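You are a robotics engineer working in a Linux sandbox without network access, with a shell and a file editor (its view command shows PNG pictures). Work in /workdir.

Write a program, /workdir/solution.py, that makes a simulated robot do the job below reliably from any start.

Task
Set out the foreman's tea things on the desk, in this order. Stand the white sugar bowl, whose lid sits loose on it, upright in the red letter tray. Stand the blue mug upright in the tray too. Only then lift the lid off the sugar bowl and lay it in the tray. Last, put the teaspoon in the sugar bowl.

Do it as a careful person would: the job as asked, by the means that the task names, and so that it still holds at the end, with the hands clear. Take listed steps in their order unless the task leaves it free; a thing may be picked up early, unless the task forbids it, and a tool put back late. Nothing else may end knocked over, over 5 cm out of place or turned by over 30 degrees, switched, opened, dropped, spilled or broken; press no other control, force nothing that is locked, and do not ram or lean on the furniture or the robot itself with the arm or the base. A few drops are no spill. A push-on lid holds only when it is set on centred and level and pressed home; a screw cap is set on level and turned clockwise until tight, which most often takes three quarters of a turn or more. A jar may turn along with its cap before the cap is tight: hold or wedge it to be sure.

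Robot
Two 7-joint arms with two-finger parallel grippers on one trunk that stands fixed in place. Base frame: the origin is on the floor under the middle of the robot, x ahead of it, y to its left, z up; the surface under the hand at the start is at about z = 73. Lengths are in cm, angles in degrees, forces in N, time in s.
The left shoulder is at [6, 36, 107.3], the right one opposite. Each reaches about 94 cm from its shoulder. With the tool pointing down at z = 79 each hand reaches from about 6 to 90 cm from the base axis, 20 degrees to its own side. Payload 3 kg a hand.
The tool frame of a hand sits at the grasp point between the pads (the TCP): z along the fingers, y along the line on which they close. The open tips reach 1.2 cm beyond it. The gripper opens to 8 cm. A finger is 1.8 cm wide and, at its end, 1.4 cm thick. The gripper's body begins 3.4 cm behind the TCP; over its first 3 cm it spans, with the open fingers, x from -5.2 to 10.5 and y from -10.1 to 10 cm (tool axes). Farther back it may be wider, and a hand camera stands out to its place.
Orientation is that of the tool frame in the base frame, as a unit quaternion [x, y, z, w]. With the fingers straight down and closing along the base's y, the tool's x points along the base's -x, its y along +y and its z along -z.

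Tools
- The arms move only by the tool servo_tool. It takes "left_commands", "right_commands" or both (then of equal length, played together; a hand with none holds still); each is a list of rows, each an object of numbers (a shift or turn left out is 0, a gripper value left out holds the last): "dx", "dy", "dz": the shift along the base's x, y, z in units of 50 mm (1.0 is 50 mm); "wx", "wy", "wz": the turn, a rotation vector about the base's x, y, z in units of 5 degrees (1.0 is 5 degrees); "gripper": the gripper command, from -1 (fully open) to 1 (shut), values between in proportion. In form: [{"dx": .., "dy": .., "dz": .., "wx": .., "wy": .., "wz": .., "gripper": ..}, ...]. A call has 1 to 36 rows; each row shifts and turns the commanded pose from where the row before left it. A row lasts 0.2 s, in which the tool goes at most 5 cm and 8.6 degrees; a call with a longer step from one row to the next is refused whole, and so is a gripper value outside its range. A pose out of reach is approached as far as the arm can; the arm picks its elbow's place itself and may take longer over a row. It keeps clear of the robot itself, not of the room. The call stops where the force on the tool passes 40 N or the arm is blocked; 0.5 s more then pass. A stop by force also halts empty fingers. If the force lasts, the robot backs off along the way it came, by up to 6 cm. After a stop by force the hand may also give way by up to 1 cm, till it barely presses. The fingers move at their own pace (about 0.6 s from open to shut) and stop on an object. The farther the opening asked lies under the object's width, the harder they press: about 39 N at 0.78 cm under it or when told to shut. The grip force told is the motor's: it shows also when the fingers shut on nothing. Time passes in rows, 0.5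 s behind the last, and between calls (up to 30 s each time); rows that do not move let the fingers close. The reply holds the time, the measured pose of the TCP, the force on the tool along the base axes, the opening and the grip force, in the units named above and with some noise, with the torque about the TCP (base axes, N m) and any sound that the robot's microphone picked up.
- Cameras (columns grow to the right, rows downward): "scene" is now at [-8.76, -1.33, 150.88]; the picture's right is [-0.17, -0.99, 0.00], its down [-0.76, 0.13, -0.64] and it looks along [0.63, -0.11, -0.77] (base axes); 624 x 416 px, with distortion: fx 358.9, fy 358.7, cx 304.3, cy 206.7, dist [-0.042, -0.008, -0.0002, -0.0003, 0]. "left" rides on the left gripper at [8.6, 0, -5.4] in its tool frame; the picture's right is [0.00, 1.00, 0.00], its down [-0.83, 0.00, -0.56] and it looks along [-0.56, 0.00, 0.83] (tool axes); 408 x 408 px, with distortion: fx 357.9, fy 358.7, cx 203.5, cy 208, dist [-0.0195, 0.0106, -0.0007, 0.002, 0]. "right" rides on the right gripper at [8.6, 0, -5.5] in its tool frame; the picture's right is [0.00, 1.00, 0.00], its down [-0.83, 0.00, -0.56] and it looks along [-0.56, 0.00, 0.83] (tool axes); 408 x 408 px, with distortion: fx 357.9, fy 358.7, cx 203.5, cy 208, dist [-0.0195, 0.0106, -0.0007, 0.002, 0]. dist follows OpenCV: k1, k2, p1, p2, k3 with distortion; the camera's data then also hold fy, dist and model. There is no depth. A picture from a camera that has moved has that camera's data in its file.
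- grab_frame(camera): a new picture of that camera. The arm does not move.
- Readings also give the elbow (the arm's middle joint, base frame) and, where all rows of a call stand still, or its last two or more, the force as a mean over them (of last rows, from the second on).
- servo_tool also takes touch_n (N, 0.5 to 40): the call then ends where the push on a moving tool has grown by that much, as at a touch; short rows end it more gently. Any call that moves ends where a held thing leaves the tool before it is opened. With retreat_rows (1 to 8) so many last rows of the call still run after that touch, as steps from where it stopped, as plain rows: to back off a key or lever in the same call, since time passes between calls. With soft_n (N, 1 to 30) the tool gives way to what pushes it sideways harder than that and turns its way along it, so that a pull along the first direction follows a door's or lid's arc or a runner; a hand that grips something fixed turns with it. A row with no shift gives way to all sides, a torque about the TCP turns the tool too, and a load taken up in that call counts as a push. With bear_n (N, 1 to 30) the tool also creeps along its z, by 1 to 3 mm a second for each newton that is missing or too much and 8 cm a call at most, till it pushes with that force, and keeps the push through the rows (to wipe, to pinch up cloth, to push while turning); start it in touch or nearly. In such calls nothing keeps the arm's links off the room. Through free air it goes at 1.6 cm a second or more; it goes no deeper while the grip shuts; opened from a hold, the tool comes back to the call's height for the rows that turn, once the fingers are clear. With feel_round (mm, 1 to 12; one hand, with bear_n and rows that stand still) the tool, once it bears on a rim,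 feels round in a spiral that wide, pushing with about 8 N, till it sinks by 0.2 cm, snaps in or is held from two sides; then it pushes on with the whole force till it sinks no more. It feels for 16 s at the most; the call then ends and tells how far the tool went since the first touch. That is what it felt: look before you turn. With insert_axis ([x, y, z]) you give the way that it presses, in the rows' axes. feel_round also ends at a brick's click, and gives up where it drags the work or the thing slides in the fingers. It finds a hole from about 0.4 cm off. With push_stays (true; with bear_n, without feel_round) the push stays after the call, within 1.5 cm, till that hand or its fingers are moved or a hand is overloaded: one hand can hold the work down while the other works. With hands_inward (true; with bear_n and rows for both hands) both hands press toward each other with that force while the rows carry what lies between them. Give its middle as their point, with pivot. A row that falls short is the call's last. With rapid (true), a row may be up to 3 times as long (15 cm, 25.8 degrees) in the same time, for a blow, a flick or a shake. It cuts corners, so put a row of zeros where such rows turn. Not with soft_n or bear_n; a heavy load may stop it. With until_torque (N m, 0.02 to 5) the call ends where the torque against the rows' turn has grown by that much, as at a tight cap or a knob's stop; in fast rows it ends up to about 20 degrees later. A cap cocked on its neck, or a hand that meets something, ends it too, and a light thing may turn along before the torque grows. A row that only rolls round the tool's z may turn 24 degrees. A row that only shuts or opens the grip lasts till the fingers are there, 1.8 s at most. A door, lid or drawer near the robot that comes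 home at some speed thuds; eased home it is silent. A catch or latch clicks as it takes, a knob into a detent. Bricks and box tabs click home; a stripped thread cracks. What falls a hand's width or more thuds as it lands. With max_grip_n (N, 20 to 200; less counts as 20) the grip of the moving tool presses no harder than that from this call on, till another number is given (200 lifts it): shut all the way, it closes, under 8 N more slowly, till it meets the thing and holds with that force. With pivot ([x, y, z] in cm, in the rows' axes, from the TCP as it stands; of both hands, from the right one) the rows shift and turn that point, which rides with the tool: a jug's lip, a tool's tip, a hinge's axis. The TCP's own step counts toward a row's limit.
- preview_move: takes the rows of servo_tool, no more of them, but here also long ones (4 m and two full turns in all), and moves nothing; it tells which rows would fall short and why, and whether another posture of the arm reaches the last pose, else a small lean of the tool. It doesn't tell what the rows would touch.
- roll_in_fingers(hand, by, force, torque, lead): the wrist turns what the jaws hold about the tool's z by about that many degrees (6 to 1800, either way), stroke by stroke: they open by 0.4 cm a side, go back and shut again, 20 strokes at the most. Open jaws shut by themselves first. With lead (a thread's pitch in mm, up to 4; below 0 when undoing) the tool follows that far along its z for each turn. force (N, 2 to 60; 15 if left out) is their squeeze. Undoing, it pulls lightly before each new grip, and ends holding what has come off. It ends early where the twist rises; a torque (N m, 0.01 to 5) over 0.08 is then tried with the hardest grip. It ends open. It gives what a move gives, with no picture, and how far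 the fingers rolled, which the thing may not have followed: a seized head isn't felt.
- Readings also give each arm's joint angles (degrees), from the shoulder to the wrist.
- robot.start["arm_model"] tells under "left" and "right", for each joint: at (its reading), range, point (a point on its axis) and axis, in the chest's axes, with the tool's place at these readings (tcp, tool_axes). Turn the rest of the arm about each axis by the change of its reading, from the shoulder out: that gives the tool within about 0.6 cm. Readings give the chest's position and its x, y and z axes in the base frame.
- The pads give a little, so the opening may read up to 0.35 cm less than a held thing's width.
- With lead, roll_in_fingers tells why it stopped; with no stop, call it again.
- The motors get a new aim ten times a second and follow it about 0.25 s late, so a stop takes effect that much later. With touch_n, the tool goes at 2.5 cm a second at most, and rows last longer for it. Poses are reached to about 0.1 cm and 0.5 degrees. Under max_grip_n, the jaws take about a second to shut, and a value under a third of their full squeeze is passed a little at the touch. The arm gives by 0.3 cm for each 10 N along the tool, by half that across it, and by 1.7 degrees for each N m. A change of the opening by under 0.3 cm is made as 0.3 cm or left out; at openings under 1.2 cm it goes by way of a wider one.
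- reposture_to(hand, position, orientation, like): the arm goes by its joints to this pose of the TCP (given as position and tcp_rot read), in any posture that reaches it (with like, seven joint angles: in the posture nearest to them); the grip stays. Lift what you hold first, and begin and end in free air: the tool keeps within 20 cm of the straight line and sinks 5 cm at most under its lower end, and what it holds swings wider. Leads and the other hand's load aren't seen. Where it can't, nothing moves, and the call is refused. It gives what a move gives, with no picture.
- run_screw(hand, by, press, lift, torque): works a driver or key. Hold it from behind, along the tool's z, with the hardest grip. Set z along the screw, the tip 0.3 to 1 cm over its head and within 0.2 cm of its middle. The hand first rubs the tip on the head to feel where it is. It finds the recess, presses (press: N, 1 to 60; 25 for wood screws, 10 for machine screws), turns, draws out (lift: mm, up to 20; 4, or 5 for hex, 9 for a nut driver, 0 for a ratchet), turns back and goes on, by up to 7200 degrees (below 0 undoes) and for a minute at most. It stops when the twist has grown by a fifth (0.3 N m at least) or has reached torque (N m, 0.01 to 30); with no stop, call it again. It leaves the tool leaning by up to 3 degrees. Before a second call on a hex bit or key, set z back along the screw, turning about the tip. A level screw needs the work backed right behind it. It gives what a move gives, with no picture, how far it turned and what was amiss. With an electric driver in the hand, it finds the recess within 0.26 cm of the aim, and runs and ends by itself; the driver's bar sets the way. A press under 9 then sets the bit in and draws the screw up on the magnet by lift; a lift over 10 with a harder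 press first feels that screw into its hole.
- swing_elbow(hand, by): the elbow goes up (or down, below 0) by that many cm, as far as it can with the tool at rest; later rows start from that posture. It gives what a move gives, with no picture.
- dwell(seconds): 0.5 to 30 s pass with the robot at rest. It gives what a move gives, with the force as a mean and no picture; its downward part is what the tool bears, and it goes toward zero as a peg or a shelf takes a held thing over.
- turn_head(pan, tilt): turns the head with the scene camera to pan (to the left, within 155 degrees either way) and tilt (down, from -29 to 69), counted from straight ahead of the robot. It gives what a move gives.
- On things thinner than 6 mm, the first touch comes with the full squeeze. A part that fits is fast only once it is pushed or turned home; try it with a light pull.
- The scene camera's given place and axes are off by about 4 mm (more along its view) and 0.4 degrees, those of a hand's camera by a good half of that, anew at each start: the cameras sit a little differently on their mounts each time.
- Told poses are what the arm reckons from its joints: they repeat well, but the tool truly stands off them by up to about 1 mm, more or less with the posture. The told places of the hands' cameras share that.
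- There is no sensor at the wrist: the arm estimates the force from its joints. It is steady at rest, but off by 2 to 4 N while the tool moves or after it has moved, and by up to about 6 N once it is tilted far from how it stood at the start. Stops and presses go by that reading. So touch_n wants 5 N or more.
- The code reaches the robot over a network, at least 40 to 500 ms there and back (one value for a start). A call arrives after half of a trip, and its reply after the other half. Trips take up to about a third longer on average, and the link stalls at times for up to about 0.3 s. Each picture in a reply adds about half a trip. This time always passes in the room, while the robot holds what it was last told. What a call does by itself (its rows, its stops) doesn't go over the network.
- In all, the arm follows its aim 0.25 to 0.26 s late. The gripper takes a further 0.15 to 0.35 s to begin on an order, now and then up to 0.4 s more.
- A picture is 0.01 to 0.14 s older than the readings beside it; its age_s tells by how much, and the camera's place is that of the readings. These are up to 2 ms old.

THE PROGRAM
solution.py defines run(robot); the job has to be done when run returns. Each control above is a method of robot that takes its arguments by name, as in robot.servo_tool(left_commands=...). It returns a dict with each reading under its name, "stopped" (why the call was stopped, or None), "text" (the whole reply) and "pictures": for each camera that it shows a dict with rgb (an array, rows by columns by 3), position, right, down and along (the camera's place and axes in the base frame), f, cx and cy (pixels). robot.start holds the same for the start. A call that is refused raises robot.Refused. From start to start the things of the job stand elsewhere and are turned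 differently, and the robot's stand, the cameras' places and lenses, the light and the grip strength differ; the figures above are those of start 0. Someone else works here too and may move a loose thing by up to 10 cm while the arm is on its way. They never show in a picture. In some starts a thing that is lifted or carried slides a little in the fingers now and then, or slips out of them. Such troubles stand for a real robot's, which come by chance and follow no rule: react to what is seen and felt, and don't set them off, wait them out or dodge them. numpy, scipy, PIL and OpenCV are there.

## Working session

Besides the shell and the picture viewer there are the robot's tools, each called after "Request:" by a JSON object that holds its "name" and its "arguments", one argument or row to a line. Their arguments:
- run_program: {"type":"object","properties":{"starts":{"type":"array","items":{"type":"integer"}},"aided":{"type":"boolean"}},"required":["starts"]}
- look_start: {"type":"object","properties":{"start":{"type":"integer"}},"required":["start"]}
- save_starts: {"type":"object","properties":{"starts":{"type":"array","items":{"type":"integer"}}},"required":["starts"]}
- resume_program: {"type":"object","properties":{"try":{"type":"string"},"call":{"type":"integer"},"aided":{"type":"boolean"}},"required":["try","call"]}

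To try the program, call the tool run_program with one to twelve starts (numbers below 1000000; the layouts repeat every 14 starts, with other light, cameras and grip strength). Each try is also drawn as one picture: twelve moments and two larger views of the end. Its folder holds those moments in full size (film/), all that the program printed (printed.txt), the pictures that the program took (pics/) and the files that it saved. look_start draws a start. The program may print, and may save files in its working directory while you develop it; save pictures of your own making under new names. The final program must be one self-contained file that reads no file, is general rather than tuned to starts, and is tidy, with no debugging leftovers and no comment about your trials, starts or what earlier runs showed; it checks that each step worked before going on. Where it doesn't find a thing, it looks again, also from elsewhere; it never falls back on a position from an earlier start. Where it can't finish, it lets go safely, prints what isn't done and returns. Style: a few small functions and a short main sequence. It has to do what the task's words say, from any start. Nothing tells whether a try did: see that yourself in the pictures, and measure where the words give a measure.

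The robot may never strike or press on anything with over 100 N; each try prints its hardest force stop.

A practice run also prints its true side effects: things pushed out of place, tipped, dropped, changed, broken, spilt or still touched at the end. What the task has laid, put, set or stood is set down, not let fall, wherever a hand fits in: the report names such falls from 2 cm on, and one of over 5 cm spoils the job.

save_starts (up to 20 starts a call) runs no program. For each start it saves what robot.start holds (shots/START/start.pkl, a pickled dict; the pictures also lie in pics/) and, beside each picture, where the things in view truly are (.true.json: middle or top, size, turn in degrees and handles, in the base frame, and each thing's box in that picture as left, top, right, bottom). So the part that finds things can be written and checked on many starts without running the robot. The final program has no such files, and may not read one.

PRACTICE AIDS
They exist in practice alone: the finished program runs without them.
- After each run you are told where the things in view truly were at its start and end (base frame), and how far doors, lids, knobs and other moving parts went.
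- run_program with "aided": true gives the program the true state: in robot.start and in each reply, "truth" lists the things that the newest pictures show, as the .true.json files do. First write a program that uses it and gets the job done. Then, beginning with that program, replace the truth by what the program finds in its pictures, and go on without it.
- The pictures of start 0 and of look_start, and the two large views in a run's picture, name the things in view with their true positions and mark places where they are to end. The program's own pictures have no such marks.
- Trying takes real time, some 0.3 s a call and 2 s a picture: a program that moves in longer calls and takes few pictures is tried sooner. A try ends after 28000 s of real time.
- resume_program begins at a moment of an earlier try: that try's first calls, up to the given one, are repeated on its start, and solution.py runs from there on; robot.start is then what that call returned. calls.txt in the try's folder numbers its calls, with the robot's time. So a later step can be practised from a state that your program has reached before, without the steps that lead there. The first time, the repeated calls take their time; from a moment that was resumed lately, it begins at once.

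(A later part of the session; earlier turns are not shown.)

View /workdir/runs/036_start92/film.png

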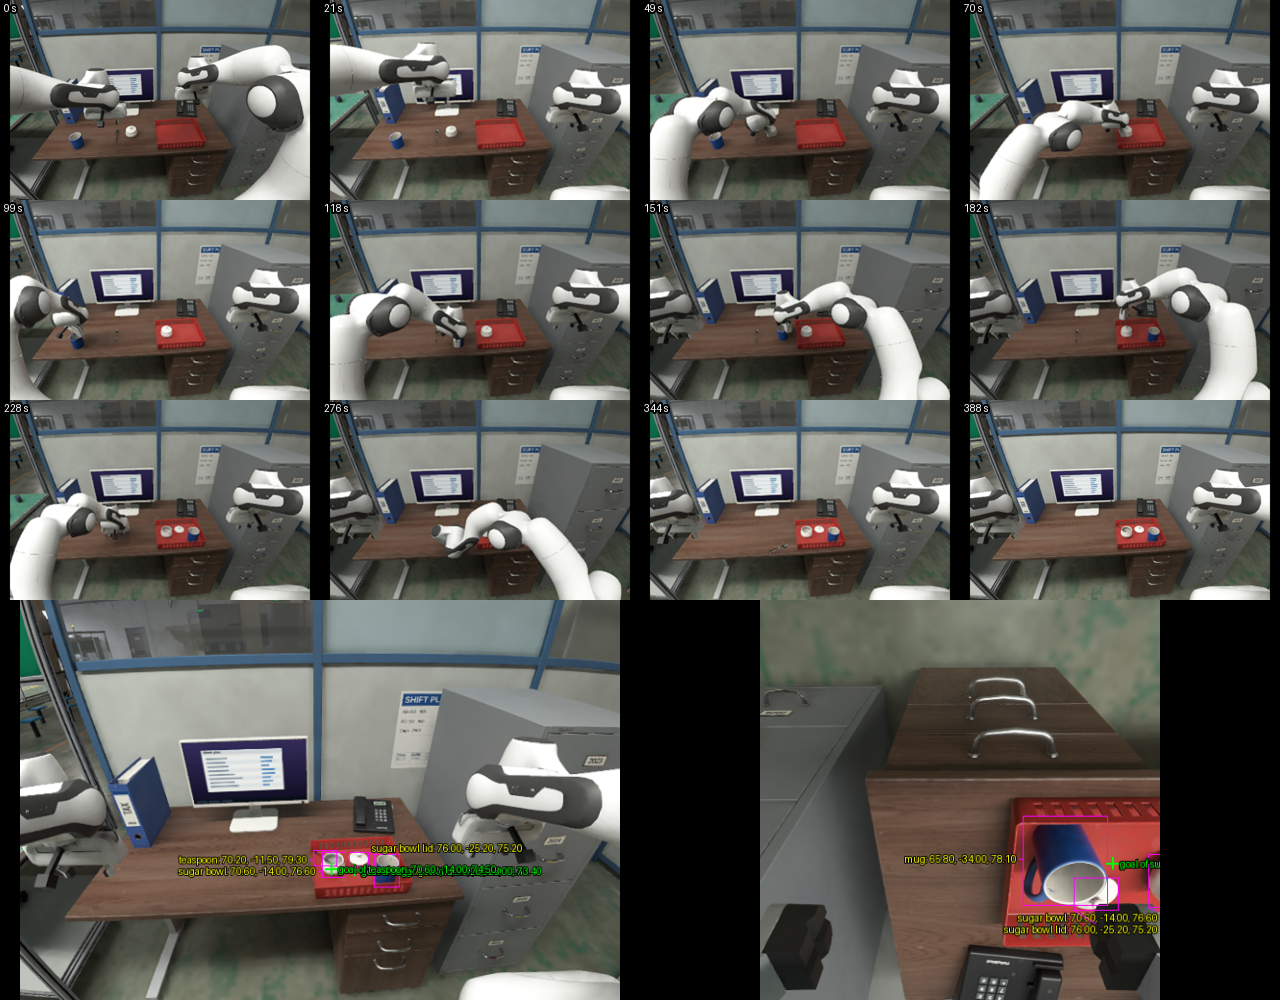

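```bash
cd /workdir; for s in 90 92 116; do ls runs/036_start$s/pics | grep png | tail -4; done
python3 - <<'E'
from PIL import Image, ImageDraw
import glob, numpy as np, cv2
S=[90,91,92,93,94,95,96,97,98,99,100,116]
M=Image.new('RGB',(4*400,3*300))
for i,s in enumerate(S):
    f=sorted(glob.glob(f'runs/036_start{s}/film/*'))[-1]
    im=Image.open(f).convert('RGB'); a=np.array(im).astype(int)
    m=((a[...,0]>110)&(a[...,0]>2.6*a[...,1])&(a[...,0]>2.4*a[...,2])).astype(np.uint8)
    m=cv2.morphologyEx(m,cv2.MORPH_CLOSE,np.ones((7,7),np.uint8))
    n,l,st,c=cv2.connectedComponentsWithStats(m)
    k=1+np.argmax(st[1:,4]); x,y=c[k]
    t=im.crop((int(x-72),int(y-60),int(x+72),int(y+48))).resize((400,300),Image.LANCZOS)
    ImageDraw.Draw(t).text((4,4),str(s),fill='yellow')
    M.paste(t,((i%4)*400,(i//4)*300))
M.save('dev/end036.png')
M=Image.new('RGB',(4*408,3*408))
for i,s in enumerate(S):
    fs=[f for f in sorted(glob.glob(f'runs/036_start{s}/pics/*.png')) if 'scene' not in f]
    t=Image.open(fs[-1]).convert('RGB').resize((408,408))
    ImageDraw.Draw(t).text((4,4),f"{s} {fs[-1].split('/')[-1]}",fill='yellow')
    M.paste(t,((i%4)*408,(i//4)*408))
M.save('dev/end036_hand.png')
E
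```

```text
138_left.png
149_left.png
157_left.png
162_right.png
215_right.png
224_right.png
231_right.png
234_right.png
123_left.png
134_left.png
142_left.png
147_right.png
```

View /workdir/dev/end036.png

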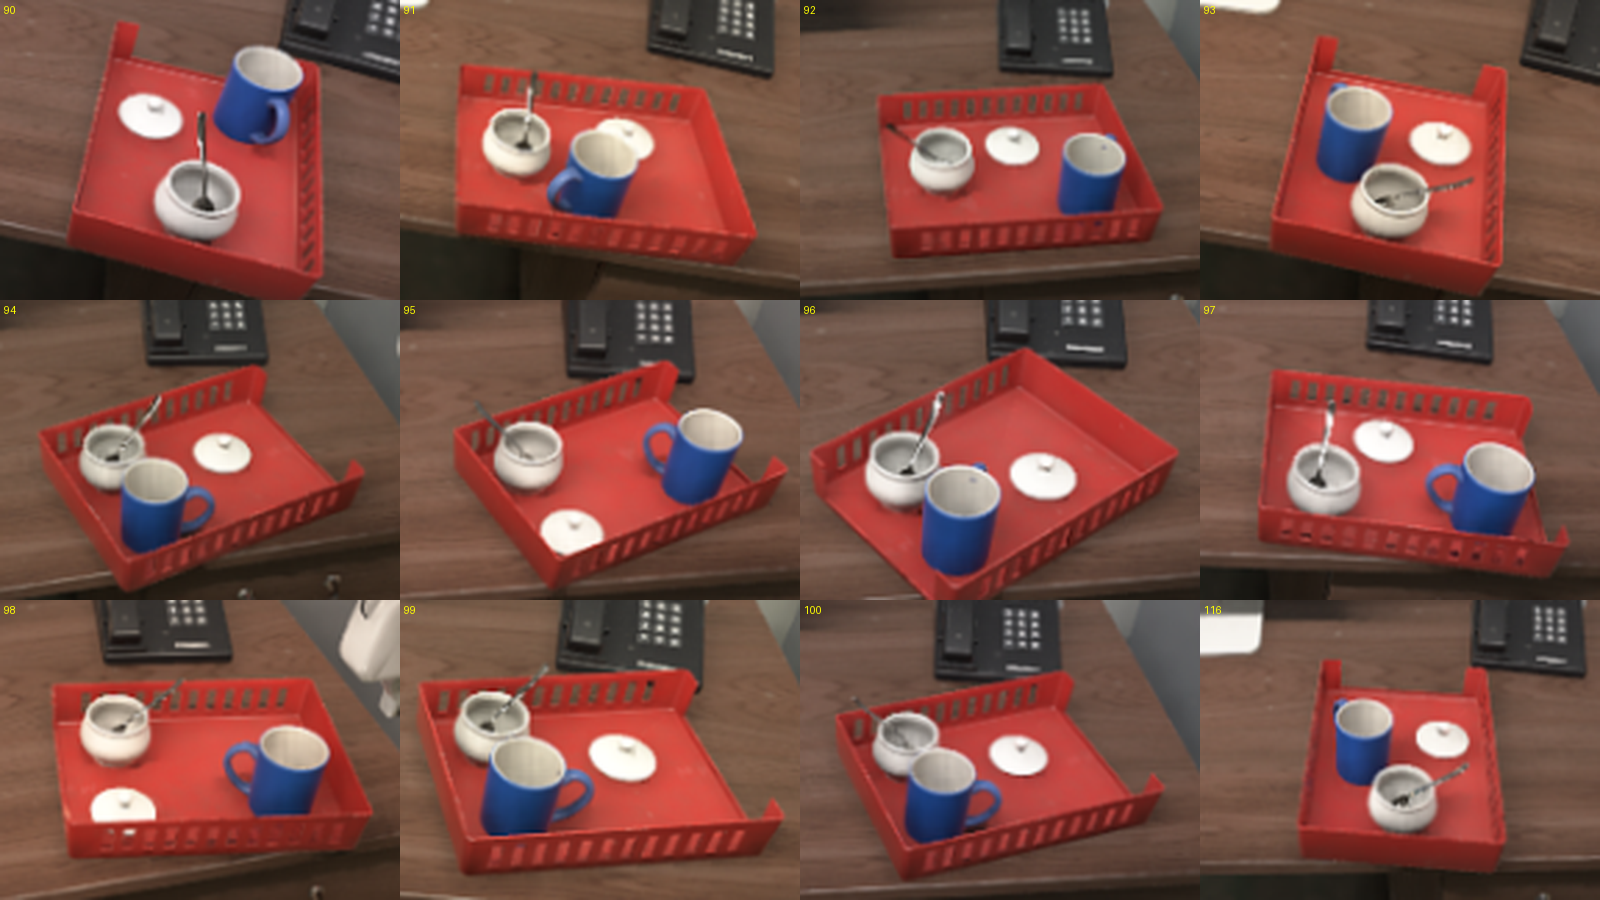

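View /workdir/dev/end036_hand.png

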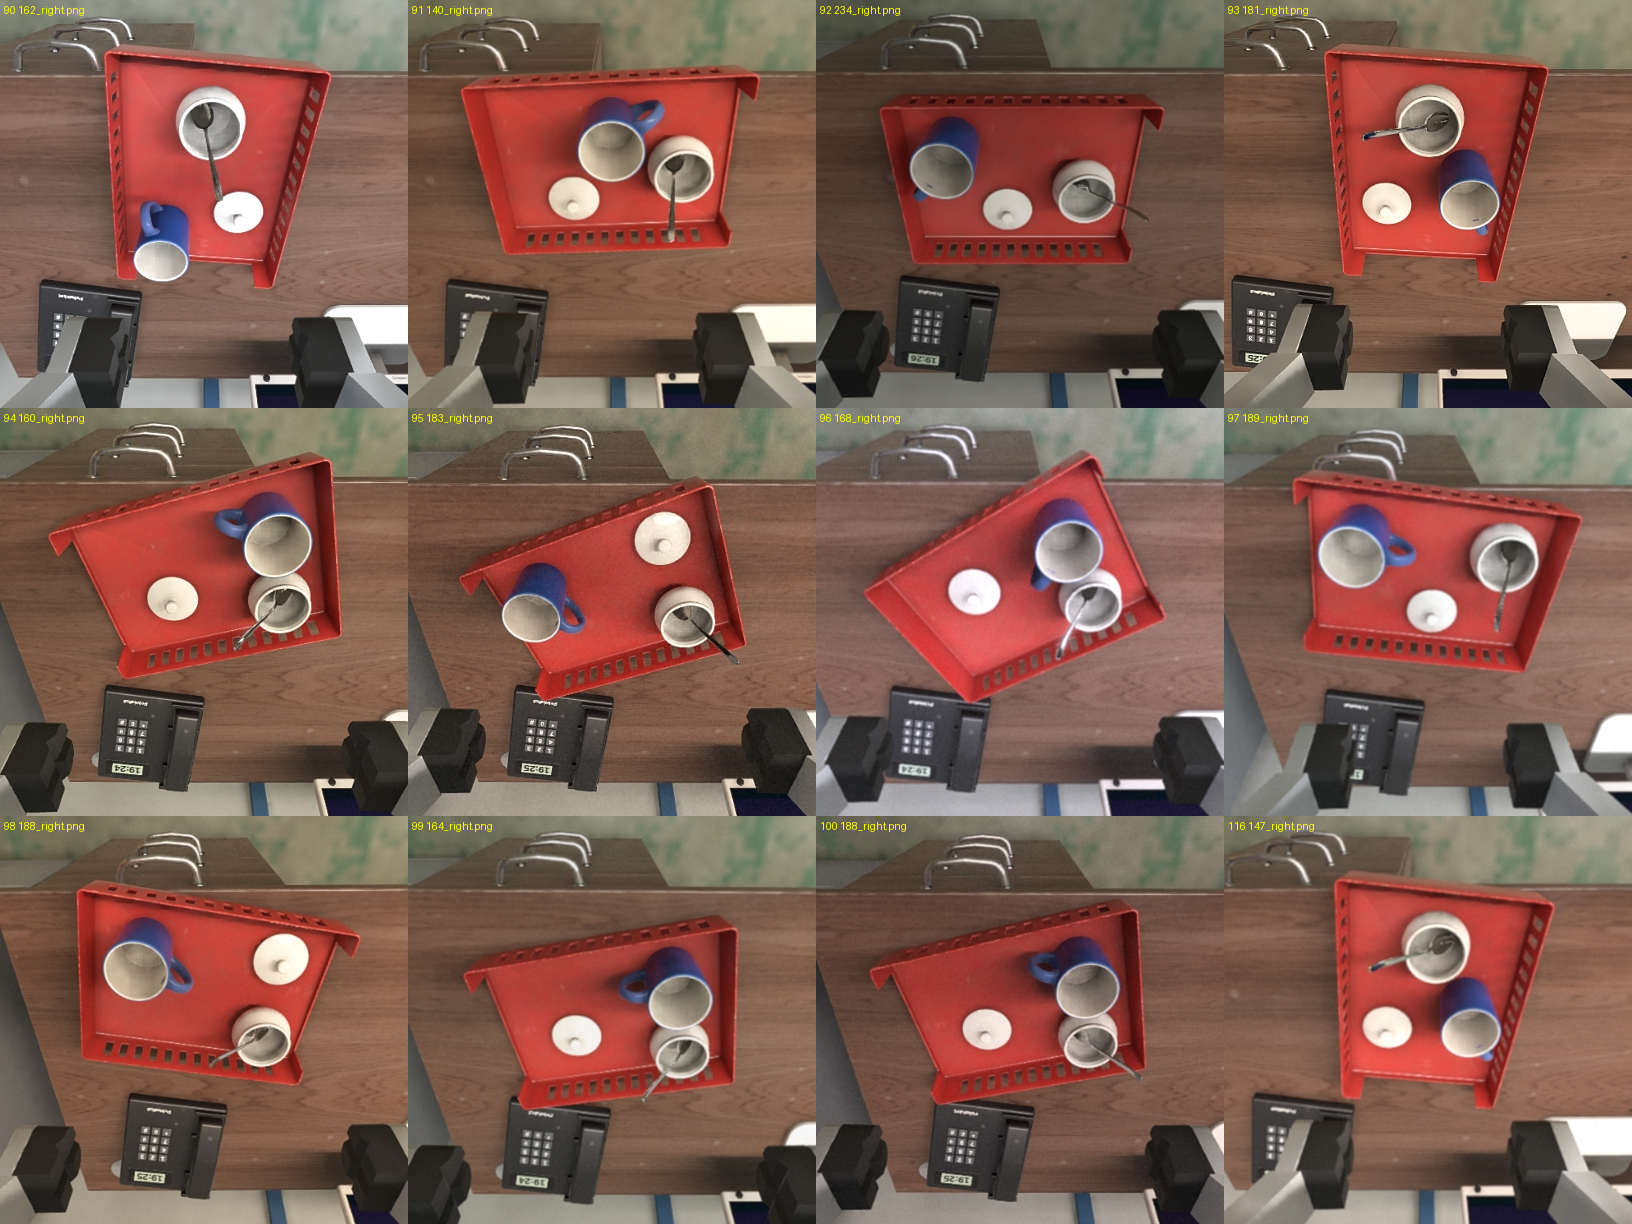

